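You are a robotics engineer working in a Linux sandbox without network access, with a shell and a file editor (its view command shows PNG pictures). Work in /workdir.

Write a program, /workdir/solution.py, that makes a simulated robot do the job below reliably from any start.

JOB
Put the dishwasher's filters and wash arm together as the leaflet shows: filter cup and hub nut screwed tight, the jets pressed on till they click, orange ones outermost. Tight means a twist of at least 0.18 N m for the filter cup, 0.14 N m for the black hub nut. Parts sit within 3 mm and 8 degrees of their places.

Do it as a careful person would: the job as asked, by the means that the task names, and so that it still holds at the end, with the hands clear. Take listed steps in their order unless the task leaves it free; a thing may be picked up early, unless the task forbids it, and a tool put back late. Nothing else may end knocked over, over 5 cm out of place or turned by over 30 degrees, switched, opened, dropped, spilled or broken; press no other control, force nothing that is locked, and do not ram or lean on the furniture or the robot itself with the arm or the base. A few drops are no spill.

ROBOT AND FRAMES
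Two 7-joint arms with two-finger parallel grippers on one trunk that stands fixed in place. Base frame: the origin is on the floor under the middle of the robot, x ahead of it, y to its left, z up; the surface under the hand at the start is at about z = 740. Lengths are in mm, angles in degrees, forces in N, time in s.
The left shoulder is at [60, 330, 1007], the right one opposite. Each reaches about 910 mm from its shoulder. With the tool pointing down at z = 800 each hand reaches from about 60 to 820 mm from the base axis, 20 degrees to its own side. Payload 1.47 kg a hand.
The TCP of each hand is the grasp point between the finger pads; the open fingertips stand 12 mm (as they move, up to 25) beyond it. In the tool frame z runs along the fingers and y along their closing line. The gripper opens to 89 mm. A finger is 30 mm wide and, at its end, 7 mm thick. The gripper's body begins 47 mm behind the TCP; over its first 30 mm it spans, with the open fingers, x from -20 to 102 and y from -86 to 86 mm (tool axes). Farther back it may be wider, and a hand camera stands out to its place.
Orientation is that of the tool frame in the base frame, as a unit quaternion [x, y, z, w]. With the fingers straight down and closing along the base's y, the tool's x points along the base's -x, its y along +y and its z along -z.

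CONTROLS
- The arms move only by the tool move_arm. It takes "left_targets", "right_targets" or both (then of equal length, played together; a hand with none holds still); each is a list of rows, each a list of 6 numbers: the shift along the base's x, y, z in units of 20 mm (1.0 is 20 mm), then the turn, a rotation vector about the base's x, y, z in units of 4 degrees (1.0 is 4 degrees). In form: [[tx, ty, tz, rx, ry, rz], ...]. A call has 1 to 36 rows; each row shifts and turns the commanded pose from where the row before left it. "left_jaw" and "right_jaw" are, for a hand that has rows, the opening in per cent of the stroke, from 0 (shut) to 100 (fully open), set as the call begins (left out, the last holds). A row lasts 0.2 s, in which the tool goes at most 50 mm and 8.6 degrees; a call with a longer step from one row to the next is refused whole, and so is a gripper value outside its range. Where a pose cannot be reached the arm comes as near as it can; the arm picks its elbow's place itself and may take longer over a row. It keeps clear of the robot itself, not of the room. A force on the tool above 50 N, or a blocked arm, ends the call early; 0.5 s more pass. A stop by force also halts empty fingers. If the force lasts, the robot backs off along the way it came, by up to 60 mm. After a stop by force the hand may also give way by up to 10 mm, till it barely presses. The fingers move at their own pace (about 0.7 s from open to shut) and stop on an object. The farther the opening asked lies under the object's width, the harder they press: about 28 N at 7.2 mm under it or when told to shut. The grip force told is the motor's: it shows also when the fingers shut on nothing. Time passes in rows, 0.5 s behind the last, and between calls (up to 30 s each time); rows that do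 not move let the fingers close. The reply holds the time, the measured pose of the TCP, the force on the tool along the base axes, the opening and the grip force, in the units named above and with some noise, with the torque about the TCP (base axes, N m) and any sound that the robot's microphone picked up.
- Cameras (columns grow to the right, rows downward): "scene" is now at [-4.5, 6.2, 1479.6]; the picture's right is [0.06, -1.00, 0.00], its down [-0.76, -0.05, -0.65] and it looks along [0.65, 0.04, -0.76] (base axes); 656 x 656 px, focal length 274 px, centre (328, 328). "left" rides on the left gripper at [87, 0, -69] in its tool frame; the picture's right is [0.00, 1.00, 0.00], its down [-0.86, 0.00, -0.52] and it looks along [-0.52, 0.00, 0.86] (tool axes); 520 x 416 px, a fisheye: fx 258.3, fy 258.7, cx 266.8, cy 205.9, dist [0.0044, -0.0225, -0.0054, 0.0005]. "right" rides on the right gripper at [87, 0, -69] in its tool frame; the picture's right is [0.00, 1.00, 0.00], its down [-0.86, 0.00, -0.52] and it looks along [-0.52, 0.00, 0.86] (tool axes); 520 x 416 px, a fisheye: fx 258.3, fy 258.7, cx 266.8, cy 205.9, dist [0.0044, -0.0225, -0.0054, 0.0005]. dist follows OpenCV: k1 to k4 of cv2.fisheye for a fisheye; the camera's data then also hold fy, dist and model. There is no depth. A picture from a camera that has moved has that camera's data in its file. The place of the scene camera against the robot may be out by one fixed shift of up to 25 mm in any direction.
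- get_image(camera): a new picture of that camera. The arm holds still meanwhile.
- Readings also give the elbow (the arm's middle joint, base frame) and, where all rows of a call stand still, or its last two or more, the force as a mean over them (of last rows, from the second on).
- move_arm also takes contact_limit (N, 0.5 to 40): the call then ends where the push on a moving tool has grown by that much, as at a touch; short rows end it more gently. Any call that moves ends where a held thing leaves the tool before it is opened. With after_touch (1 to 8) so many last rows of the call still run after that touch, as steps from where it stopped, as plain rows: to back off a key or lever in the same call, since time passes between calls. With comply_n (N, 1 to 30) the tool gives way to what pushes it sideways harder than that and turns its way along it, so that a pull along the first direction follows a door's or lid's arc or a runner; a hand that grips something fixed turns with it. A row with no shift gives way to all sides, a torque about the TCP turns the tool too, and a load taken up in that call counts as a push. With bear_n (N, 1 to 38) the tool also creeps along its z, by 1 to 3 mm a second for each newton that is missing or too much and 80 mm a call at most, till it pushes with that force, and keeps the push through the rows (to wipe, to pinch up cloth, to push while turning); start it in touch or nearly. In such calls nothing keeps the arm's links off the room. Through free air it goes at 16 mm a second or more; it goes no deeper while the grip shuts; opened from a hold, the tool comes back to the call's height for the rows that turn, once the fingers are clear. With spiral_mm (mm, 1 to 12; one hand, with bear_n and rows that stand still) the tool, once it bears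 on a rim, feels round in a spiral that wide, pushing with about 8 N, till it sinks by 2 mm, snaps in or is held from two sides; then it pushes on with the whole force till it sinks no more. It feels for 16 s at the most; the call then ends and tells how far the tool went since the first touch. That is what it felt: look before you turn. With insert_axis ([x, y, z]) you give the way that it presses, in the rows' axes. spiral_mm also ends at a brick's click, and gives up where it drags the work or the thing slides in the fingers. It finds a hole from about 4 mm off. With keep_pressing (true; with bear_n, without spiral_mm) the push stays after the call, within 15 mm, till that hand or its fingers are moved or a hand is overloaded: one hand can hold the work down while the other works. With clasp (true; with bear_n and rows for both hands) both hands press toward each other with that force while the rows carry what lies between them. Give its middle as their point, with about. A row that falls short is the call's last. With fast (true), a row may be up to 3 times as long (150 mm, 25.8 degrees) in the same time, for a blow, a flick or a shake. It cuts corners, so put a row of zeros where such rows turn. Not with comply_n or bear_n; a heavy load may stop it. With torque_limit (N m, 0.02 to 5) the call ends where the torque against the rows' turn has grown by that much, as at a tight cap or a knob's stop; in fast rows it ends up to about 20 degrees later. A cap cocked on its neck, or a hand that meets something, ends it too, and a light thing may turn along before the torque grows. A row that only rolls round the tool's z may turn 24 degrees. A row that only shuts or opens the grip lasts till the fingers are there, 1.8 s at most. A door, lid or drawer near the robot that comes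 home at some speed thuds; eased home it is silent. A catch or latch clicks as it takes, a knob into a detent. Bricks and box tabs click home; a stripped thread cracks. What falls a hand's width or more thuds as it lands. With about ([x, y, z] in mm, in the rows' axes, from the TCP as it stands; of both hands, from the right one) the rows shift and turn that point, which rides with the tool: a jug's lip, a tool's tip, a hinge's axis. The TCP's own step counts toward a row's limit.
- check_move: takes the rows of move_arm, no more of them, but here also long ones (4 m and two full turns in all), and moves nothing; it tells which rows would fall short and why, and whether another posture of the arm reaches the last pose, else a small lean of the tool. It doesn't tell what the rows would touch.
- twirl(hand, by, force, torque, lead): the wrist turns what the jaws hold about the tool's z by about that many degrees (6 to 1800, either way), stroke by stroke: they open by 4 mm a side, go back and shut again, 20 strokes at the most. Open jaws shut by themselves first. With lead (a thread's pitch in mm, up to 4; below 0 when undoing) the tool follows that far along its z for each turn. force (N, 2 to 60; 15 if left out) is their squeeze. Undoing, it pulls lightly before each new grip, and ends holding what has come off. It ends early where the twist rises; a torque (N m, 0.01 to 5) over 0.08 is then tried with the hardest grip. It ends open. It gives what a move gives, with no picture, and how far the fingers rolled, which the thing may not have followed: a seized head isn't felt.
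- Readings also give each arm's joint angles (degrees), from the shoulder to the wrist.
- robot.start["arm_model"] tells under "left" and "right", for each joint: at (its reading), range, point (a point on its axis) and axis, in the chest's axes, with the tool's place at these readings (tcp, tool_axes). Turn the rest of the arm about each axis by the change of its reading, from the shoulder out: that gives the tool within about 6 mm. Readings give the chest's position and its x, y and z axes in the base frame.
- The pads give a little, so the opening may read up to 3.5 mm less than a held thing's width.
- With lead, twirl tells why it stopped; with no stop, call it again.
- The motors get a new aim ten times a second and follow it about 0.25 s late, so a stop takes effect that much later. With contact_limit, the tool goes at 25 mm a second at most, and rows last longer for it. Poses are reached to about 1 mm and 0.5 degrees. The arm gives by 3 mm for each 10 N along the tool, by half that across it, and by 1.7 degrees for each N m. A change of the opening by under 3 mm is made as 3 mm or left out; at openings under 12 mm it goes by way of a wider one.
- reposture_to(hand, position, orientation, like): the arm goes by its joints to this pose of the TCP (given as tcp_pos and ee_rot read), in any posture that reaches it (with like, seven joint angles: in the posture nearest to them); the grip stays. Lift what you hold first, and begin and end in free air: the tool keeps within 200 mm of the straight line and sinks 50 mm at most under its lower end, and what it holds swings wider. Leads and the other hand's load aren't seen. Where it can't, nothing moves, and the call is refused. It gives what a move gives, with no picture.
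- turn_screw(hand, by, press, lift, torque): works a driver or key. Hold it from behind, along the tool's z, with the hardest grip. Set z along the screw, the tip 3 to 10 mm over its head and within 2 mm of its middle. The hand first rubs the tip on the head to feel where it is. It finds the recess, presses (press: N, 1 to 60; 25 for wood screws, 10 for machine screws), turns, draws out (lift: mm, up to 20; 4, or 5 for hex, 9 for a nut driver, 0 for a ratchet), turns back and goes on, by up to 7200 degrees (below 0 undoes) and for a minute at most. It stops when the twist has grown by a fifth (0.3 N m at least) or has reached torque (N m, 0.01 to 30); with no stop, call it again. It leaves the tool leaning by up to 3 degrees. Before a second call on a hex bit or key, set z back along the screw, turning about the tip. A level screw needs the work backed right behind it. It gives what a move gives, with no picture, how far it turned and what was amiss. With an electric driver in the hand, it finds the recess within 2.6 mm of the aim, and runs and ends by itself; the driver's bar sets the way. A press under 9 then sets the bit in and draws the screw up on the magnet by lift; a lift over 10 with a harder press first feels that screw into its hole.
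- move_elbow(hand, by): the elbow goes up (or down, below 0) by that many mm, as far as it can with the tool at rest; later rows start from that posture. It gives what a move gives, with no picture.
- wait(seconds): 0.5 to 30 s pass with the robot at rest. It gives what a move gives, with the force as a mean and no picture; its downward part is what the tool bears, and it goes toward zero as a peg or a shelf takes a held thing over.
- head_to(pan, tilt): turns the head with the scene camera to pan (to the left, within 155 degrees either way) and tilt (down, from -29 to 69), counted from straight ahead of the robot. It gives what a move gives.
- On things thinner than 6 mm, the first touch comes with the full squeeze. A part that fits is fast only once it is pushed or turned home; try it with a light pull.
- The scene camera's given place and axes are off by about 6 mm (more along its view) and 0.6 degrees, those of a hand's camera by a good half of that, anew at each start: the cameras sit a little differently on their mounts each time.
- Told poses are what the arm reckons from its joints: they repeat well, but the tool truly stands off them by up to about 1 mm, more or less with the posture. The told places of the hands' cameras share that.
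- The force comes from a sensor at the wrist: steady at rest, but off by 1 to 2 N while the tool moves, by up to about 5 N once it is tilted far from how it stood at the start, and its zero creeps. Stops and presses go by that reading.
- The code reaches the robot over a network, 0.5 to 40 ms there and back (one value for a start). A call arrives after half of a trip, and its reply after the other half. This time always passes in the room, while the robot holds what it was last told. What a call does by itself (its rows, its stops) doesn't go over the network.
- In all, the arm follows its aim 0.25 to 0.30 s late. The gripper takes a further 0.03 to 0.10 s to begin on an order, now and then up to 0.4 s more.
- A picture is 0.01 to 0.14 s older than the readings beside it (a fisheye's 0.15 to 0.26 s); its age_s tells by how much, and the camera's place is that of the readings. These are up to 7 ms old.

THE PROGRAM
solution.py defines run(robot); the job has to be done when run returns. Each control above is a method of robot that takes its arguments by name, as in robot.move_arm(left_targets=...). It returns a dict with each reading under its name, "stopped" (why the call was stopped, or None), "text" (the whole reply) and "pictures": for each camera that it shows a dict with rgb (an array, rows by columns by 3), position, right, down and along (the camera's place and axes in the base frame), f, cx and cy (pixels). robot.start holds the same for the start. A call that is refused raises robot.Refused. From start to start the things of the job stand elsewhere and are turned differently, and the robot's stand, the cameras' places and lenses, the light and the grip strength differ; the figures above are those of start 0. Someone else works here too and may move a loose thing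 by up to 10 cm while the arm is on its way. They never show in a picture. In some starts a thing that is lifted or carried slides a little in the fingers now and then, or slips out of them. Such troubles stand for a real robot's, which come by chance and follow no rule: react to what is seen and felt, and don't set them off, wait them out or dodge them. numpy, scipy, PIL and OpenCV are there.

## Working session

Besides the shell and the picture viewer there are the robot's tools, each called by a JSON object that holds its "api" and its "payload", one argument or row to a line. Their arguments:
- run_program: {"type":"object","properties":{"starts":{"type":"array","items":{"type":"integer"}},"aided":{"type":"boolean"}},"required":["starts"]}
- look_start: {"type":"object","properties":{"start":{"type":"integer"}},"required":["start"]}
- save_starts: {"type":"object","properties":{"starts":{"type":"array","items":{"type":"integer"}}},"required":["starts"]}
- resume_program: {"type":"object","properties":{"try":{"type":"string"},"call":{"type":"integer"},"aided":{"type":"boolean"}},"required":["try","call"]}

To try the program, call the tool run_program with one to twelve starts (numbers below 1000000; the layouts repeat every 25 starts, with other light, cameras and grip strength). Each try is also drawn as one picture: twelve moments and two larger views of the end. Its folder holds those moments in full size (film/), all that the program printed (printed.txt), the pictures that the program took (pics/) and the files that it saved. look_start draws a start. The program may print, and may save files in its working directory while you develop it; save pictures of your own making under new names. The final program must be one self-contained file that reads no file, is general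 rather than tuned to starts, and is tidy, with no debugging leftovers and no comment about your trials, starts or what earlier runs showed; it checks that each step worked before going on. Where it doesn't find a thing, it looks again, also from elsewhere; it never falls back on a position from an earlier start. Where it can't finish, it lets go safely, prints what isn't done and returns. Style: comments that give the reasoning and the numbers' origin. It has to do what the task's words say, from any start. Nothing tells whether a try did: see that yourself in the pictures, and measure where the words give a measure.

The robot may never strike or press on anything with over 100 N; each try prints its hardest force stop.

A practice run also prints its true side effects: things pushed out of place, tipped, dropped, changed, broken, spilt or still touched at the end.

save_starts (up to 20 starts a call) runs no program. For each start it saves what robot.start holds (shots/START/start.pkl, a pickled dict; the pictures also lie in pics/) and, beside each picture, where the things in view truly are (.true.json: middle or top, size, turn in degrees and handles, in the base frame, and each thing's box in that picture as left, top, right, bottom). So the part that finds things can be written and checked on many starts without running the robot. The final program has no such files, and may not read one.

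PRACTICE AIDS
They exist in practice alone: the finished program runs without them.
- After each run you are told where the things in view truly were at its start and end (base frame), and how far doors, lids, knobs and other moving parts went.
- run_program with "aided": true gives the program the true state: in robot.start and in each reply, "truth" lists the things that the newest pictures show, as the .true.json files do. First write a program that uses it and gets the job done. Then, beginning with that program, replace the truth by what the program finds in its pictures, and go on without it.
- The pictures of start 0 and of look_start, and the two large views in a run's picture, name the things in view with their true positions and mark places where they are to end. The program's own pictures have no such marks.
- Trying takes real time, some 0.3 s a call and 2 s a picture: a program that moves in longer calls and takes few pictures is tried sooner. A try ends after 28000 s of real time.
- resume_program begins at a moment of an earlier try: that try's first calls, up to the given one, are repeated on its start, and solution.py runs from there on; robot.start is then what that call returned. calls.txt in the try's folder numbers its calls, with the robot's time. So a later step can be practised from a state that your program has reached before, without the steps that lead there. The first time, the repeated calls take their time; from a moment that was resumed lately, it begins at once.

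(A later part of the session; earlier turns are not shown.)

```bash
cd /workdir; for s in 0 3; do echo "== $s"; grep "TROUBLE\|shift\|fetch\|inhand\|taken\|seated\|proud\|HEARD\|CHECK \|calib" runs/030_start$s/log.txt | cut -c1-135; done
```

```text
== 0
 129.1 calibrated right 0.86 [-1.33 -0.61  1.38 -0.03 -0.21 -0.17]
 160.0 calibrated left 0.80 [ 0.44 -3.5  -0.33 -0.01  0.29  0.14]
 182.2 shift sump left (704.2,233.9,739.8;-43.0) to (692.6,256.6,740.0;77.0) lean 0.00
 193.4   taken sump width 25.50 off [-0.23 -0.    0.26]
 194.4   inhand sump 0.81 across 0.64 [-0.43 -0.02 -0.47] [-0.08  0.25 -0.88]
 208.8 fetch screen left turn 180
 239.0   taken screen width 36.10 off [-0.02 -0.   -0.05]
 240.0   inhand screen 0.94 across 1.36 [-1.39  0.08 -0.56] [ 0.2   0.61 -0.04]
 240.0 TROUBLE the screen has slid in the fingers
 246.1 fetch screen left turn 180
 276.0   taken screen width 36.10 off [-0.2   0.    0.14]
 277.0   inhand screen 0.93 across 0.88 [-1.09  0.14 -0.16] [-0.01  0.96 -0.12]
 278.7 TROUBLE the screen is no longer in the fingers
 378.3 fetch screen left turn 180
 422.6   taken screen width 36.10 off [ 0.33 -0.    0.1 ]
 423.6   inhand screen 0.90 across 0.97 [-1.3   0.27 -0.06] [0.02 0.71 0.1 ]
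 429.8   inhand screen 0.86 across 0.34 [-0.01  0.34  0.02] [0.16 0.14 0.17]
 437.1   seated screen short 0.06 off [ 0.13 -0.01  0.06  0.   -0.   -0.07] F [0.2 0.  0.2]
 452.2   CHECK screen [ 0.2   0.1   0.26 -0.01 -0.14 -0.02]
 452.2 fetch filter cup left turn 45
 476.9   taken filter cup width 48.00 off [0.39 0.   0.89]
 477.9   inhand filter cup 0.71 across 0.67 [-0.85  0.38  0.06] [-0.56 -0.14  0.01]
 486.0   inhand filter cup 0.73 across 0.66 [-0.31  0.42 -0.41] [0.08 0.65 0.  ]
 489.6   seated filter cup short -0.75 off [-0.12 -0.1  -0.75 -0.05 -0.1  -0.17] F [-0.4 -0.3  0.4]
 546.8   CHECK filter cup [ 0.78  0.22  0.15  0.56 -0.87  0.17]
 558.7 fetch strainer left turn 0
 579.3   taken strainer width 7.90 off [0.18 0.   0.16]
 580.3   inhand strainer 0.73 across 0.48 [0.14 0.46 0.04] [ 0.79  1.21 -0.83]
 586.7   inhand strainer 0.64 across 0.34 [-0.    0.32  0.15] [0.11 1.04 1.57]
 589.5   seated strainer short 0.04 off [ 0.56  0.15  0.04 -0.02 -0.16 -0.01] F [-0.1 -0.2  0.9]
 603.8   CHECK strainer [-0.15 -0.06 -0.05  0.15  0.6  -0.13]
 603.8 fetch bearing ring left turn 75
 630.3   taken bearing ring width 26.80 off [-0.23  0.    0.24]
 631.3   inhand bearing ring 0.63 across 0.22 [-0.35  0.2   0.25] [ 0.17 -2.07  0.04]
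 638.6   inhand bearing ring 0.71 across 0.42 [-0.12  0.26  0.57] [ 0.22 -1.51  0.05]
 643.2   seated bearing ring short -0.28 off [ 0.43  0.06 -0.28  0.25  0.06  0.14] F [ 0.1 -0.2  1.1]
 657.4   CHECK bearing ring [ 0.08 -0.28 -0.8   1.07 -0.86 -0.01]
 675.7 shift wash arm right (729.6,-116.2,739.9;74.9) to (530.8,-65.2,740.0;74.9) lean 0.00
 686.7   taken wash arm width 44.00 off [ 0.33 -0.   -0.06]
 687.7   inhand wash arm 0.96 across 0.31 [ 0.4   0.12 -0.8 ] [0.13 0.21 0.04]
 698.1 fetch wash arm left turn 0
 724.7   taken wash arm width 44.00 off [-0.02  0.    0.24]
 725.7   inhand wash arm 0.96 across 0.54 [ 0.24  0.29 -0.86] [-0.22  0.35  0.17]
 732.7   inhand wash arm 0.82 across 1.04 [-0.26  0.41  1.56] [-0.21  0.46  0.04]
 736.6   seated wash arm short 1.61 off [ 0.01 -0.67  1.61  0.15 -0.18 -0.06] F [-0.4 -0.3  1.1]
 749.0   CHECK wash arm [ 0.3   0.43  0.13  1.12 -0.17 -0.03]
 767.3 shift hub nut right (714.8,-399.9,739.4;-1.0) to (488.0,-168.0,740.0;-1.0) lean 0.00
 775.1   taken hub nut width 31.90 off [0.53 0.   0.52]
 776.1   inhand hub nut 0.62 across 0.58 [-0.99 -0.03  0.16] [-0.03  1.   -0.07]
 784.6 fetch hub nut left turn 75
 813.8   taken hub nut width 31.90 off [-0.12  0.    0.38]
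 814.8   inhand hub nut 0.67 across 0.33 [-0.7   0.32  0.61] [0.23 1.24 0.02]
 821.9   inhand hub nut 0.79 across 0.51 [-0.79  0.46  0.45] [0.18 0.86 0.08]
 823.5   seated hub nut short -0.73 off [ 0.26 -0.14 -0.73  0.14  0.09 -0.2 ] F [ 0.1 -0.3  1. ]
 959.4   CHECK hub nut [-0.04 -0.12 -0.88  0.07 -0.28 -0.08]
 959.4 fetch yellow jet left turn 0
 991.0   taken yellow jet width 17.60 off [-0.1   0.    0.04]
 992.0   inhand yellow jet 0.60 across 0.49 [-0.98  0.36  0.51] [0.08 0.38 0.01]
 998.0   inhand yellow jet 0.68 across 0.67 [-1.69  0.24  0.77] [-0.07 -0.43  0.16]
1014.5   proud -0.49 [-0.8  0.2  9.5]
1069.9 HEARD snap
1084.9   CHECK yellow jet [ 0.76  0.39 -0.98  0.42 -0.34 -0.06]
1084.9 fetch yellow jet left turn 0
1120.8   taken yellow jet width 17.60 off [ 0.61 -0.   -0.11]
1121.8   inhand yellow jet 0.47 across 0.64 [-1.26  0.49  0.67] [ 0.31 -0.76  0.  ]
1128.8   inhand yellow jet 0.42 across 0.03 [-0.28  0.01  0.25] [ 0.6   0.15 -0.1 ]
1144.4   proud 0.81 [-2.1 -0.5 10.3]
1200.3 HEARD snap
1215.7   CHECK yellow jet [-0.43  0.38 -0.08  0.85  1.09  0.17]
1233.6 shift orange jet right (615.1,-257.4,739.3;25.8) to (503.0,-153.0,740.0;25.8) lean 0.00
1240.5   taken orange jet width 22.00 off [ 0.16 -0.    0.18]
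1241.5   inhand orange jet 0.82 across 0.57 [-1.76  0.06  0.97] [0.23 0.2  0.03]
1244.6 TROUBLE the orange jet is no longer in the fingers
1365.9 fetch orange jet left turn 0
1399.8   taken orange jet width 21.60 off [0.62 0.   0.07]
1400.8   inhand orange jet 0.85 across 0.61 [-1.28  0.49  0.75] [0.39 1.29 0.01]
1405.9   inhand orange jet 0.55 across 0.84 [-1.8   0.52  0.85] [ 0.19  0.32 -0.01]
1420.3   proud 2.82 [-0.3 -0.4  9.2]
1423.3 TROUBLE the orange jet missed its peg
1425.0 TROUBLE the orange jet is no longer in the fingers
1535.8 fetch orange jet left turn 0
1568.3   taken orange jet width 20.90 off [-0.06 -0.    0.1 ]
1569.3   inhand orange jet 0.75 across 0.73 [-1.98  0.36  1.04] [ 0.37  0.4  -0.02]
1574.4   inhand orange jet 0.57 across 1.28 [-0.56  1.18 -0.15] [0.92 0.78 0.01]
1574.4 TROUBLE the orange jet has slid in the fingers
== 3
 129.8 calibrated right 0.75 [ 3.05  0.85  4.35 -0.23  0.55 -0.3 ]
 161.2 calibrated left 0.85 [-1.52  2.09  5.33  0.34  0.14  0.15]
 185.3 shift sump right (710.5,-31.2,740.0;-77.8) to (594.6,-6.4,740.0;-47.8) lean 0.00
 200.3   taken sump width 26.00 off [ 0.22  0.   -0.  ]
 201.3   inhand sump 0.88 across 0.61 [-0.29 -0.04 -0.57] [-0.22 -0.27 -0.02]
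 213.3 fetch screen left turn 180
 253.0   taken screen width 35.90 off [-0.18 -0.   -0.33]
 254.1   inhand screen 0.87 across 0.61 [-0.83  0.09 -0.02] [-0.17  0.48 -0.03]
 262.1   inhand screen 0.89 across 0.59 [0.55 0.43 0.01] [-0.16  0.07  0.06]
 266.8   seated screen short 32.78 off [ 0.44  0.34 32.78  0.    0.    0.11] F [ 0.4  0.1 -0.9]
 270.0 TROUBLE the screen stopped 33 mm above its seat
 279.6 fetch screen left turn 180
 309.9   taken screen width 35.90 off [-0.29 -0.   -0.22]
 310.9   inhand screen 0.88 across 0.72 [-0.89 -0.1  -0.12] [-0.07  0.48  0.2 ]
 318.9   inhand screen 0.87 across 0.48 [ 0.48  0.37 -0.06] [0.03 0.05 0.31]
 326.2   seated screen short 0.23 off [-0.02  0.03  0.23  0.2   0.16 -0.03] F [-0.3  0.7 -0.1]
 342.5   CHECK screen [ 0.55  0.1   0.08 -0.26 -0.18 -0.07]
 342.5 fetch filter cup left turn 315
 355.4 TROUBLE the filter cup is not where it was
 451.2 fetch filter cup left turn 315
 487.9   taken filter cup width 47.70 off [ 0.07 -0.   -0.4 ]
 488.9   inhand filter cup 0.71 across 0.21 [-0.37 -0.12  0.13] [-0.27  0.45 -0.17]
 497.8   inhand filter cup 0.75 across 0.30 [-0.15  0.07 -0.26] [-0.05  0.84 -0.03]
 501.2   seated filter cup short -0.51 off [-0.33  0.2  -0.51  0.    0.16 -0.23] F [0.2 0.2 0.2]
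 571.6   CHECK filter cup [-0.22 -0.59 -0.41  0.04  0.    0.37]
 584.2 fetch strainer left turn 180
 603.7   taken strainer width 8.00 off [0.17 0.   0.33]
 604.7   inhand strainer 0.82 across 0.23 [ 0.05  0.23 -0.02] [ 1.53  2.03 -1.07]
 611.0   inhand strainer 0.67 across 0.12 [-0.18  0.03  0.36] [-0.11  0.95  0.78]
 612.7   seated strainer short 12.87 off [ 0.58  0.4  12.87  0.2   0.16 -0.1 ] F [ 0.2  0.3 -0.2]
 614.4 TROUBLE the strainer stopped 13 mm above its seat
 634.0 fetch strainer left turn 180
 665.4   taken strainer width 8.00 off [-0.3  -0.    0.29]
 666.4   inhand strainer 0.81 across 0.66 [0.59 0.32 0.22] [ 1.39  1.36 -1.06]
 672.0   inhand strainer 0.65 across 0.61 [0.25 0.06 0.62] [0.27 0.42 0.92]
 673.7   seated strainer short 12.83 off [-0.02 -0.07 12.83  0.2   0.16  0.32] F [ 0.1 -0.1  0.2]
 675.5 TROUBLE the strainer stopped 13 mm above its seat
 694.1 fetch strainer left turn 180
 725.7   taken strainer width 8.00 off [-0.32  0.    0.32]
 726.7   inhand strainer 0.82 across 0.37 [ 0.38  0.34 -0.18] [ 1.26  0.44 -1.08]
 732.4   inhand strainer 0.66 across 0.33 [ 0.16 -0.01  0.31] [-0.03 -0.28  1.05]
 734.1   seated strainer short 12.61 off [ 0.    0.1  12.61  0.16 -0.2  -0.17] F [ 0.4 -0.3 -0.3]
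 735.9 TROUBLE the strainer stopped 13 mm above its seat
 754.7 fetch strainer left turn 180
 787.6   taken strainer width 8.00 off [-0.15 -0.   -0.13]
 788.6   inhand strainer 0.83 across 0.49 [ 0.29  0.46 -0.05] [ 1.4   1.05 -1.04]
 795.8   inhand strainer 0.70 across 0.51 [0.25 0.11 0.47] [ 0.09 -0.17  0.6 ]
 797.5   seated strainer short 12.43 off [-0.09 -0.15 12.43 -0.    0.    0.09] F [ 0.  -0.2  0. ]
 799.3 TROUBLE the strainer stopped 12 mm above its seat
```

```bash
cd /workdir; f=runs/030_start0/trace.txt; grep -B7 -A3 "no longer" $f | grep -v "measure\|pic" | cut -c1-190; grep "stock" runs/030_start0/log.txt | sed 's/.*strainer//' | cut -c1-420; sed -n '/^1405.9/,/^1423.3/p' $f | grep "> " | cut -c1-170
```

```text
 275.0   > l move [[0.0, 0.0, 0.0, 0.0, 0.0, 0.0], 0.0] (522.1,110.9,769.4;-89.6) e[0.1, 0.1, 0.1] F[0.2, 0.0, 0.1] T[0.02, 0.04, 0.0] w36.1  
 276.0   > l wait [0.5] (522.0,111.0,769.4;-89.6) e[-0.0, 0.2, 0.1] F[0.1, 0.0, -0.1] T[-0.03, -0.03, 0.01] w36.1  
 276.0   taken screen width 36.10 off [-0.2   0.    0.14]
 277.0   > l wait [0.5] (522.0,110.9,769.3;-89.6) e[-0.0, 0.1, 0.0] F[-0.2, 0.0, -0.2] T[-0.03, -0.07, 0.01] w36.1  
 277.0   inhand screen 0.93 across 0.88 [-1.09  0.14 -0.16] [-0.01  0.96 -0.12]
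 278.7   > l move [[-0.0, 0.1, 30.0, -0.2, -0.0, 0.0]] (522.0,111.3,799.5;-89.6) e[0.0, 0.0, 0.0] F[-0.1, 0.0, -0.3] T[-0.01, -0.02, -0.01] w2.4 stopped in row 4 (left hand): the held thing 
 278.7 TROUBLE the screen is no longer in the fingers
 279.7   > l move [[0.0, 0.0, 0.0, 0.0, 0.0, 0.0], 16.216216216216218] (522.1,111.4,799.5;-89.6) e[0.1, 0.1, 0.0] F[0.2, 0.1, -0.1] T[-0.03, 0.03, -0.01] w14.1  
 281.2   > l move [[0.1, 0.1, 45.0, 0.0, 0.0, 0.0]] (521.5,111.6,844.3;-89.6) e[-0.6, 0.2, -0.2] F[0.3, 0.1, -0.1] T[-0.02, 0.03, -0.02] w14.1  
 282.5   > l move [[0.0, 0.0, 0.0, 0.0, 0.0, 0.0], 100.0] (521.8,110.9,844.3;-89.6) e[-0.3, -0.5, -0.2] F[-0.1, 0.0, 0.0] T[0.0, -0.02, -0.01] w88.4  
--
1240.5   taken orange jet width 22.00 off [ 0.16 -0.    0.18]
1241.5   > r wait [0.5] (615.0,-257.2,768.7;70.6) e[-0.1, 0.2, 0.2] F[0.1, 0.3, -0.5] T[-0.01, -0.01, -0.01] w22.0  
1241.5   inhand orange jet 0.82 across 0.57 [-1.76  0.06  0.97] [0.23 0.2  0.03]
1242.8   > r move [[-0.1, 0.2, 30.2, -0.2, -0.1, -0.2]] (615.0,-257.6,798.6;70.6) e[0.0, -0.4, -0.1] F[0.0, 0.4, -0.8] T[-0.04, -0.02, 0.0] w22.0  
1244.0   > r repo [] (502.8,-153.0,800.2;70.6) e[-0.2, -0.1, 0.7] F[0.1, 0.5, -0.3] T[-0.04, -0.02, -0.01] w22.0  
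1244.6   > r move [4, [0.0, 0.0, -34.0, 0.0, 0.0, 0.0]] (502.4,-153.0,797.1;70.7) e[0.0, 0.0, 0.0] F[0.1, 0.4, -0.5] T[-0.04, -0.01, 0.0] w0.0 stopped in row 1 (right hand): the held thing l
1244.6 TROUBLE the orange jet is no longer in the fingers
1245.5   > r move [[0.0, 0.0, 0.0, 0.0, 0.0, 0.0], 13.513513513513514] (502.4,-153.0,797.1;70.7) e[0.0, 0.0, 0.0] F[-0.3, 0.1, -0.5] T[0.01, -0.06, -0.01] w12.1  
1247.0   > r move [[0.0, 0.0, 45.0, 0.0, 0.0, 0.0]] (502.7,-153.3,842.2;70.7) e[0.3, -0.3, 0.1] F[0.2, 0.3, -0.3] T[-0.01, 0.01, 0.0] w12.1  
1253.3   > r repo [] (310.0,-370.0,1060.3;-34.2) e[0.0, 0.0, 0.3] F[0.2, 0.7, -0.3] T[-0.08, 0.0, -0.01] w12.1  
--
1420.3   > l move [[-0.1, -0.1, -1.5, 0.0, 0.0, 0.0]] (671.8,156.7,866.3;77.5) e[1.5, 0.6, 6.8] F[-0.3, -0.4, 9.2] T[0.06, -0.04, 0.02] w21.6  
         press [-0.3 -0.4  9.2] [671.8 156.7 866.3] 
1420.3   proud 2.82 [-0.3 -0.4  9.2]
1421.2   > l move [[1.5, 0.6, 6.8, -0.0, -0.5, 0.2]] (671.6,156.7,867.1;77.5) e[-0.2, 0.0, 0.8] F[-0.8, -2.3, 3.1] T[0.03, -0.06, 0.01] w21.6  
1423.3   > l move [[-0.3, 2.5, 37.4, -3.9, 1.4, -0.1]] (671.4,159.3,904.0;77.4) e[-0.1, 0.1, 0.3] F[-0.3, -0.1, 0.0] T[0.0, -0.05, 0.02] w21.6  
1423.3 TROUBLE the orange jet missed its peg
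1425.0   > l repo [] (435.4,-60.7,799.3;23.0) e[0.0, 0.0, 0.0] F[-0.1, 0.1, 0.2] T[-0.01, -0.03, 0.01] w0.0 stopped (left hand): the held thing left the tool; the commanded pose  
1425.0 TROUBLE the orange jet is no longer in the fingers
1426.8   > l move [[0.0, 0.0, 0.0, 0.0, 0.0, 0.0], 13.513513513513514] (436.5,-61.7,799.4;23.0) e[1.1, -1.0, 0.1] F[-0.5, -0.4, 0.4] T[0.05, -0.08, 0.02] w12.1  
1428.3   > l move [[1.1, -1.0, 45.1, 0.0, 0.0, 0.0]] (437.2,-62.2,845.0;23.1) e[0.7, -0.5, 0.6] F[-0.5, -0.2, 0.3] T[0.03, -0.09, 0.02] w12.1  
1429.6   > l move [[0.0, 0.0, 0.0, 0.0, 0.0, 0.0], 100.0] (437.2,-62.3,844.9;23.0) e[0.7, -0.6, 0.5] F[-0.6, -0.4, 0.0] T[0.05, -0.09, 0.02] w88.9  
', '(523.2,276.3,739.6;76.3)'), ('bearing ring', '(718.0,418.2,740.1;0.0)'), ('yellow jet', '(632.9,1.5,739.3;17.2)'), ('yellow jet', '(591.8,-76.4,739.3;19.0)'), ('orange jet', '(615.0,-257.6,739.9;17.4)'), ('orange jet', '(592.6,-172.1,739.6;-16.3)'), ('hub nut', '(714.8,-400.2,739.5;-3.6)')] missing []
', '(522.7,276.3,739.6;77.9)'), ('bearing ring', '(717.8,418.3,739.8;2.9)'), ('yellow jet', '(632.9,1.5,739.1;16.9)'), ('yellow jet', '(591.8,-76.3,739.1;20.6)'), ('orange jet', '(615.1,-257.5,739.8;17.4)'), ('orange jet', '(592.7,-172.1,739.8;-11.0)'), ('hub nut', '(714.8,-400.2,739.6;-4.6)')] missing []
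', '(686.0,221.4,780.4;79.3)'), ('bearing ring', '(695.6,272.5,814.4;79.3)'), ('wash arm', '(695.6,272.6,822.7;77.3)'), ('hub nut', '(695.6,272.5,838.9;79.3)'), ('yellow jet', '(682.3,212.4,835.7;77.3)'), ('yellow jet', '(709.3,333.1,836.8;77.3)'), ('orange jet', '(592.7,-172.0,739.7;-17.0)'), ('orange jet', '(435.2,-62.6,740.4;-10.7)')] missing []
', '(686.1,221.5,780.2;79.4)'), ('bearing ring', '(695.7,272.6,814.2;79.4)'), ('wash arm', '(695.6,271.3,822.9;77.4)'), ('hub nut', '(695.7,272.6,838.7;79.4)'), ('yellow jet', '(682.3,211.1,835.8;77.4)'), ('yellow jet', '(709.2,331.8,836.9;77.3)'), ('orange jet', '(592.7,-172.2,739.7;-13.5)'), ('orange jet', '(441.7,-60.5,740.2;9.8)')] missing []
1405.9   > l wait [0.5] (671.8,159.8,881.2;77.3) e[0.3, 0.6, 0.0] F[-0.4, -0.5, 0.3] T[0.07, -0.07, 0.01] w21.6  
1407.0   > l move [6, [0.0, 0.0, -7.5, 0.0, 0.0, 0.0]] (671.8,159.3,874.1;77.3) e[0.3, 0.1, 0.4] F[-0.3, -0.3, 0.6] T[0.02, -0.07, 0.02] w21.6  
1408.0   > l wait [0.5] (671.6,159.6,873.3;77.3) e[0.1, 0.4, -0.4] F[-0.4, -0.3, 0.4] T[0.04, -0.07, 0.02] w21.6  
1408.8   > l move [6, [-0.2, -0.7, -2.0, 1.0, -0.2, -0.0]] (671.0,158.8,871.4;77.4) e[-0.2, 0.3, -0.3] F[-0.3, -0.2, 0.6] T[0.03, -0.04, 0.02] w21.6  
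1409.8   > l wait [0.5] (671.0,158.6,871.5;77.4) e[-0.2, 0.1, -0.2] F[-0.4, -0.2, 0.5] T[0.03, -0.05, 0.02] w21.6  
1410.5   > l move [6, [-0.2, -0.7, -2.0, 1.0, -0.2, -0.0]] (671.4,157.9,869.9;77.4) e[0.4, 0.1, 0.3] F[-0.1, -0.1, 0.9] T[0.02, -0.04, 0.02] w21.6  
1411.5   > l wait [0.5] (671.2,157.7,869.7;77.4) e[0.2, -0.1, 0.1] F[-0.3, -0.3, 0.6] T[0.04, -0.05, 0.02] w21.6  
1413.0   > l move [6, [-0.2, -0.6, -2.0, 1.0, -0.2, -0.0]] (671.2,157.1,867.6;77.5) e[0.4, -0.1, 0.0] F[-0.3, -1.6, 2.0] T[-0.02, -0.03, 0.01] w21.6  
1414.0   > l wait [0.5] (671.1,157.3,867.5;77.5) e[0.3, 0.1, -0.1] F[-0.4, -1.9, 1.9] T[0.04, -0.02, 0.01] w21.6  
1414.7   > l move [6, [-0.2, -0.6, -2.0, 1.0, -0.2, -0.0]] (671.1,157.0,867.2;77.5) e[0.5, 0.4, 1.7] F[-0.4, -0.1, 3.6] T[0.08, -0.05, 0.02] w21.6  
1415.7   > l wait [0.5] (671.3,157.0,867.2;77.5) e[0.7, 0.4, 1.7] F[-0.4, -1.0, 3.8] T[0.0, -0.03, 0.02] w21.6  
1416.9   > l move [[-0.1, -0.2, -1.5, 0.0, 0.0, 0.0]] (670.9,157.0,867.0;77.5) e[0.4, 0.6, 3.0] F[0.0, -0.7, 4.7] T[0.01, -0.02, 0.02] w21.6  
1418.0   > l move [[0.0, -0.1, -1.5, 0.0, 0.0, 0.0]] (671.5,156.9,866.7;77.5) e[1.0, 0.6, 4.2] F[-0.5, -0.5, 7.2] T[0.01, -0.02, 0.02] w21.6  
1419.1   > l move [[-0.1, -0.1, -1.5, 0.0, 0.0, 0.0]] (671.8,156.8,866.4;77.5) e[1.3, 0.6, 5.4] F[-0.8, -0.6, 8.6] T[0.04, -0.04, 0.02] w21.6  
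1420.3   > l move [[-0.1, -0.1, -1.5, 0.0, 0.0, 0.0]] (671.8,156.7,866.3;77.5) e[1.5, 0.6, 6.8] F[-0.3, -0.4, 9.2] T[0.06, -0.04, 0.02] w21.6  
1421.2   > l move [[1.5, 0.6, 6.8, -0.0, -0.5, 0.2]] (671.6,156.7,867.1;77.5) e[-0.2, 0.0, 0.8] F[-0.8, -2.3, 3.1] T[0.03, -0.06, 0.01] w21.6  
1423.3   > l move [[-0.3, 2.5, 37.4, -3.9, 1.4, -0.1]] (671.4,159.3,904.0;77.4) e[-0.1, 0.1, 0.3] F[-0.3, -0.1, 0.0] T[0.0, -0.05, 0.02] w21.6  
```

```bash
cd /workdir; for s in 1 2 14; do echo "== $s"; grep "TROUBLE\|shift\|seated\|proud\|HEARD\|CHECK .*jet\|rock" runs/030_start$s/log.txt | cut -c1-125; done; grep "tighten" runs/030_start*/log.txt | cut -c6-260
```

```text
== 1
 184.2 shift sump left (644.6,73.7,739.8;16.3) to (629.6,92.6,740.0;46.3) lean 0.00
 259.1   seated screen short 0.11 off [ 0.9  -0.64  0.11  0.04 -0.11  0.11] F [-0.5  0.6  0.5]
 312.6   seated filter cup short -0.36 off [-0.04 -0.01 -0.36 -0.08  0.08 -0.04] F [0.3 0.4 0.7]
 414.9   seated strainer short -0.23 off [ 0.41  0.07 -0.23 -0.06 -0.15  0.01] F [-0.2  0.5  3.5]
 464.3   seated bearing ring short 0.08 off [ 0.44 -0.18  0.08  0.1  -0.06 -0.34] F [0.2 0.  0.6]
 496.2 shift wash arm right (704.4,-189.9,739.9;85.1) to (547.8,-109.2,740.0;-4.9) lean 0.00
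 558.4   seated wash arm short 0.33 off [ 0.17 -0.19  0.33 -0.04  0.11  0.16] F [0.3 0.  0.6]
 600.1   seated hub nut short -0.23 off [ 0.19 -0.43 -0.23 -0.   -0.   -0.03] F [ 0.8 -0.4  0.5]
 789.2   rock 6 [1.2 0.  3.5]
 793.8   proud -0.04 [-0.4  0.3  9.8]
 833.0   rock 4 [ 0.1 -0.5  2.6]
 848.9 HEARD snap
 864.1   CHECK yellow jet [ 0.31 -0.14 -1.08 -0.06  2.97  0.  ]
 918.5   rock 5 [-0.6 -1.4  2.9]
 924.2   proud -0.04 [-1.4 -0.6 10.9]
 964.5   rock 4 [-1.  -0.8  3.5]
 977.1 HEARD snap
 992.4   CHECK yellow jet [ 0.52 -0.26 -0.88 -1.09 -5.62  0.18]
1048.7   rock 5 [ 0.5 -0.3  2.7]
1055.5   proud -2.25 [ 0.1 -0.2  9.8]
1061.2 HEARD snap
1075.0   CHECK orange jet [-0.21 -0.44 -0.13 -0.52 -0.27 -0.2 ]
1158.4   rock 6 [ 0.2 -0.6  3.5]
1162.9   proud -1.39 [-0.2 -0.4  9.3]
1204.1   rock 5 [-0.1 -1.2  2.8]
1217.9 HEARD snap
1233.2   CHECK orange jet [ 0.39  0.15 -0.47 -1.9  -0.97  0.03]
== 2
 181.7 shift sump left (611.0,62.6,740.2;-0.6) to (418.6,1.6,740.0;119.4) lean 0.00
 258.5   seated screen short -0.18 off [ 0.42 -0.06 -0.18 -0.   -0.    0.  ] F [ 0.1 -0.4  0.6]
 306.7   seated filter cup short -0.00 off [-0.34 -0.27 -0.    0.02  0.11  0.06] F [ 0.3 -1.1  0. ]
 407.3   seated strainer short 12.45 off [ 0.28 -0.32 12.45  0.26 -0.02  0.06] F [-0.4 -0.4 -0.4]
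 409.1 TROUBLE the strainer stopped 12 mm above its seat
 471.7   seated strainer short 0.44 off [ 0.48 -0.11  0.44 -0.1   0.06  0.12] F [-0.1 -0.3  0.6]
 521.9   seated bearing ring short -0.08 off [ 0.12 -0.06 -0.08  0.08 -0.14 -0.02] F [ 0.1 -0.4  0.9]
 584.9   seated wash arm short 16.11 off [ 0.03  0.23 16.11  0.1  -0.06 -0.1 ] F [ 0.  -0.2 -1. ]
 587.1 TROUBLE the wash arm stopped 16 mm above its seat
 640.1   seated wash arm short 0.16 off [ 0.11  0.55  0.16  0.04 -0.16 -0.1 ] F [ 0.1 -0.3  0.3]
 681.4   seated hub nut short -0.64 off [-0.09  0.13 -0.64 -0.11 -0.03 -0.1 ] F [ 0.  -0.2 -0.1]
 890.8   rock 5 [-0.1 -0.6  2.8]
 895.3   proud -1.06 [-1.1  1.6  9.2]
 937.9   rock 4 [-0.5  0.5  3.6]
 948.0 HEARD snap
 964.0   CHECK yellow jet [ 0.72  0.16 -0.65  2.12  1.08  0.12]
1020.1   rock 6 [-0.2 -0.7  3.6]
1023.5   proud 0.56 [-0.5 -1.6  9.7]
1067.0   rock 3 [ 0.6 -1.5  4.4]
1079.4 HEARD snap
1095.7   CHECK yellow jet [-0.76 -0.21 -0.31  0.6  -0.76  0.18]
1156.5   rock 6 [ 0.3 -0.6  4.6]
1159.9   proud -0.93 [-0.2 -0.1  9.2]
1195.9   rock 5 [ 0.2 -0.1  3.4]
1212.8 HEARD snap
1228.1   CHECK orange jet [-0.22  0.16 -0.28  3.03  0.7   0.08]
1326.8   rock 6 [ 1.5 -1.9  3.8]
1331.3   proud -2.33 [ 0.9 -1.6  9.3]
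1338.1 HEARD snap
1351.6   CHECK orange jet [ 0.36 -0.33 -0.34 -2.36  0.14  0.1 ]
== 14
 181.2 shift sump left (442.6,-39.1,740.1;5.4) to (438.6,-37.4,740.0;35.4) lean 0.00
 249.6   seated screen short 0.47 off [ 0.13  0.03  0.47  0.04 -0.11 -0.03] F [-0.2  0.2  0.8]
 302.4   seated filter cup short -0.75 off [-0.11 -0.15 -0.75  0.01  0.16  0.12] F [-0.1  0.3  0.5]
 403.1   seated strainer short -0.11 off [ 0.23 -0.32 -0.11  0.18 -0.18  0.19] F [-0.4 -0.1  0. ]
 452.3   seated bearing ring short 0.10 off [ 0.31 -0.75  0.1  -0.18  0.19 -0.09] F [-0.7 -0.3  0.2]
 524.7   seated wash arm short 0.50 off [ 0.46  0.34  0.5   0.04 -0.11  0.2 ] F [-0.2  0.1  0.8]
 568.0   seated hub nut short -1.50 off [ 0.51  0.01 -1.5   0.1  -0.05 -0.17] F [ 0.5 -0.2  0.9]
 788.1   rock 5 [0.3 0.6 2.7]
 792.6   proud -0.84 [-1.  -0.1 10.8]
 824.9   rock 3 [0.9 0.9 3.1]
 836.2 HEARD snap
 851.0   CHECK yellow jet [ 0.75  0.36 -1.02  1.21 -0.22 -0.06]
 900.9   rock 5 [-0.5  0.   3.5]
 904.2   proud 0.66 [-3.3 -2.2  9.3]
 932.9 TROUBLE the yellow jet is not where it was
1060.0 TROUBLE the yellow jet is not where it was
1185.6 TROUBLE the yellow jet is not where it was
1313.4 TROUBLE the yellow jet is not where it was
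030_start0/log.txt: 529.9   tighten [0.02 0.01 0.   0.33 0.34]
030_start0/log.txt: 944.7   tighten [-0.08 -0.07 -0.04  0.13  0.12  0.14  0.16  0.15  0.17  0.17  0.18  0.18  0.18  0.19  0.19  0.21  0.19  0.21  0.22  0.22  0.23  0.2   0.22  0.25  0.22  0.23  0.25  0.22  0.25  0.25]
030_start1/log.txt: 354.8   tighten [0.06 0.02 0.04 0.29 0.43 0.33]
030_start1/log.txt: 723.2   tighten [-0.05 -0.02 -0.01  0.08  0.1   0.11  0.11  0.13  0.15  0.15  0.15  0.17  0.17  0.15  0.19  0.18  0.18  0.2   0.2   0.21  0.23  0.22  0.23  0.23  0.23  0.23  0.24  0.25  0.25]
030_start14/log.txt: 344.1   tighten [-0.17  0.06 -0.07  0.51  0.39]
030_start14/log.txt: 718.6   tighten [-0.09 -0.09 -0.08  0.1   0.08  0.13  0.13  0.14  0.13  0.17  0.16  0.17  0.16  0.17  0.18  0.19  0.19  0.19  0.18  0.18  0.18  0.19  0.17  0.23  0.21  0.21  0.24  0.21  0.21  0.25  0.2   0.22  0.23  0.23  0.23  0.22
030_start2/log.txt: 352.4   tighten [-0.11  0.04 -0.07  0.16  0.23  0.21  0.08  0.08 -0.01  0.46  0.41]
030_start2/log.txt: 817.0   tighten [-0.08 -0.08 -0.11  0.11  0.14  0.13  0.12  0.14  0.1   0.14  0.15  0.15  0.17  0.16  0.17  0.18  0.15  0.18  0.19  0.18  0.19  0.18  0.2   0.18  0.21  0.21  0.2   0.19  0.21  0.2   0.1   0.22  0.22  0.21  0.23  0.25
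030_start3/log.txt: 556.8   tighten [0.01 0.01 0.03 0.28 0.36 0.3 ]
```

```bash
cd /workdir; sed -n '/^ 889/,/^ 932.9 TROUBLE/p' runs/030_start14/trace.txt | grep -v "^         press\|wait" | cut -c1-175 | tail -28; grep -A3 "^1[345][0-9][0-9].*measure orange jet [13]" runs/030_start0/trace.txt | grep -c pic; grep -B1 "^1[345][0-9][0-9].*\(measure orange jet\|inhand\)" runs/030_start0/trace.txt | cut -c1-110
```

```text
 902.0   > r move [[-0.1, 0.0, -1.5, 0.0, 0.0, 0.0]] (512.1,15.4,869.4;-145.2) e[-0.0, 0.2, 2.6] F[-1.1, -0.6, 4.3] T[-0.08, 0.02, 0.01] w17.6  
 903.1   > r move [[-0.2, -0.1, -1.5, 0.0, 0.0, 0.0]] (512.2,15.4,869.1;-145.2) e[0.3, 0.3, 3.8] F[-2.5, -1.6, 7.4] T[-0.13, 0.07, 0.01] w17.6  
 904.2   > r move [[-0.4, -0.2, -1.5, 0.0, 0.0, 0.0]] (512.2,15.4,869.0;-145.2) e[0.6, 0.5, 5.2] F[-3.3, -2.2, 9.3] T[-0.16, 0.11, 0.01] w17.6  
 904.2   proud 0.66 [-3.3 -2.2  9.3]
 905.4   > r move [[-0.5, -0.3, -1.5, 0.0, 0.0, 0.0]] (512.1,15.4,869.0;-145.2) e[1.0, 0.8, 6.7] F[-1.8, -1.0, 11.3] T[-0.13, 0.09, 0.0] w17.6  
 906.5   > r move [[-0.3, -0.2, -1.5, 0.0, 0.0, 0.0]] (512.1,15.2,868.8;-145.2) e[1.3, 0.8, 8.0] F[-1.9, -1.1, 12.2] T[-0.1, 0.12, -0.02] w17.6  
 907.6   > r move [[-0.3, -0.2, -1.5, 0.0, 0.0, 0.0]] (512.1,15.8,868.1;-145.2) e[1.6, 1.6, 8.8] F[-0.8, -0.7, 12.5] T[-0.11, 0.06, 0.0] w17.6  
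 908.8   > r move [[-0.1, -0.1, -1.5, 0.0, 0.0, 0.0]] (512.2,15.8,867.6;-145.2) e[1.8, 1.7, 9.8] F[-0.9, -0.3, 13.6] T[-0.07, 0.06, -0.01] w17.6  
 909.9   > r move [[-0.1, -0.0, -1.5, 0.0, 0.0, 0.0]] (512.6,15.9,867.0;-145.2) e[2.3, 1.8, 10.7] F[-1.3, -0.7, 15.1] T[-0.11, 0.07, 0.01] w17.6  
 911.0   > r move [[-0.2, -0.1, -1.5, 0.0, 0.0, 0.0]] (512.6,16.0,866.6;-145.3) e[2.5, 2.0, 11.8] F[-1.1, -1.0, 16.7] T[-0.12, 0.07, 0.01] w17.6  
 912.2   > r move [[-0.2, -0.2, -1.5, 0.0, 0.0, 0.0]] (513.3,16.6,865.0;-145.2) e[3.4, 2.8, 11.7] F[-0.5, -0.4, 16.4] T[-0.13, 0.05, 0.0] w17.6  
 913.3   > r move [[-0.1, -0.1, -1.5, 0.0, 0.0, 0.0]] (513.5,16.6,864.5;-145.3) e[3.7, 2.8, 12.7] F[-0.8, 0.1, 17.9] T[-0.11, 0.08, -0.02] w17.6  
 914.4   > r move [[-0.1, 0.0, -1.5, 0.0, 0.0, 0.0]] (513.3,16.7,864.3;-145.2) e[3.6, 2.9, 14.0] F[-0.4, -0.2, 19.2] T[-0.1, 0.05, 0.01] w17.6  
 915.8   > r move [[3.6, 2.9, 14.0, 0.5, -0.8, -0.1]] (513.2,16.7,865.2;-145.2) e[-0.1, 0.0, 0.9] F[-0.1, 0.1, 2.1] T[-0.04, -0.01, 0.01] w17.6  
 916.7   > r move [[0.0, 0.0, 0.0, 0.0, 0.0, 0.0], 33.333333333333336] (513.2,16.6,864.1;-145.2) e[-0.1, -0.1, -0.2] F[-0.1, 0.1, 0.5] T[-0.01, -0.02, 0.01] w29.2  
 917.8   > r move [[-0.1, -0.1, 29.8, -0.0, 0.1, -0.0]] (512.9,16.5,894.0;-145.2) e[-0.3, -0.1, -0.1] F[0.0, 0.2, 0.5] T[-0.03, -0.01, 0.0] w29.2  
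 921.6   > r repo [] (309.8,-369.9,1060.1;-34.1) e[-0.2, 0.1, 0.1] F[0.3, 0.0, 0.4] T[0.0, 0.05, 0.01] w29.2  
 923.7   > l repo [] (508.2,12.7,899.2;24.7) e[-0.6, -0.5, -0.8] F[-1.0, 0.4, -0.2] T[-0.07, -0.14, -0.01] w38.9  
         pic 133
 927.8   > l repo [] (508.7,13.4,900.3;144.8) e[-0.1, 0.2, 0.3] F[-0.7, 0.1, -0.4] T[-0.03, -0.11, -0.02] w38.9  
         pic 134
 931.9   > l repo [] (508.3,12.9,900.2;-95.3) e[-0.5, -0.3, 0.2] F[-0.6, -0.1, -0.1] T[0.0, -0.09, -0.01] w38.9  
         pic 135
 932.9   measure screen 3 1.00 (443.7,-31.9,780.5;35.6) change [-0.99 -0.01 -0.2   0.    0.   -0.09]
 932.9   sump 0.72 (443.6,-31.6,740.5;35.5) spindle [455.81 -22.9  740.52] screen [-0.06 -0.28 40.02 -0.    0.    0.03]
 932.9   arm (456.6,-22.6,823.3;34.8) [ 0.19 -0.44  0.49 -1.01 -0.75  0.03]
 932.9   measure yellow jet 3 0.48 (509.5,14.3,840.5;34.8) change [ 1.75  1.06 -0.74 -0.47 -0.28 -0.03]
 932.9 TROUBLE the yellow jet is not where it was
0
         pic 223
1388.4   measure orange jet 3 0.82 (434.8,-62.0,740.2;-7.1) change [-0.33  0.6  -0.19  0.    0.    3.62]
--
         pic 224
1397.6   measure orange jet 1 0.62 (435.7,-61.7,740.2;23.0) change [ 0.84  0.32 -0.   -0.    0.    0.05]
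--
         pic 225
1400.8   inhand orange jet 0.85 across 0.61 [-1.28  0.49  0.75] [0.39 1.29 0.01]
--
         pic 226
1405.9   inhand orange jet 0.55 across 0.84 [-1.8   0.52  0.85] [ 0.19  0.32 -0.01]
--
         pic 259
1556.8   measure orange jet 3 0.78 (441.2,-60.1,740.1;2.2) change [-0.49  0.38 -0.06 -0.    0.   -7.62]
--
         pic 260
1566.1   measure orange jet 1 0.57 (442.2,-59.6,740.1;17.2) change [ 0.94  0.54 -0.   -0.    0.    0.03]
--
         pic 261
1569.3   inhand orange jet 0.75 across 0.73 [-1.98  0.36  1.04] [ 0.37  0.4  -0.02]
--
         pic 262
1574.4   inhand orange jet 0.57 across 1.28 [-0.56  1.18 -0.15] [0.92 0.78 0.01]
```

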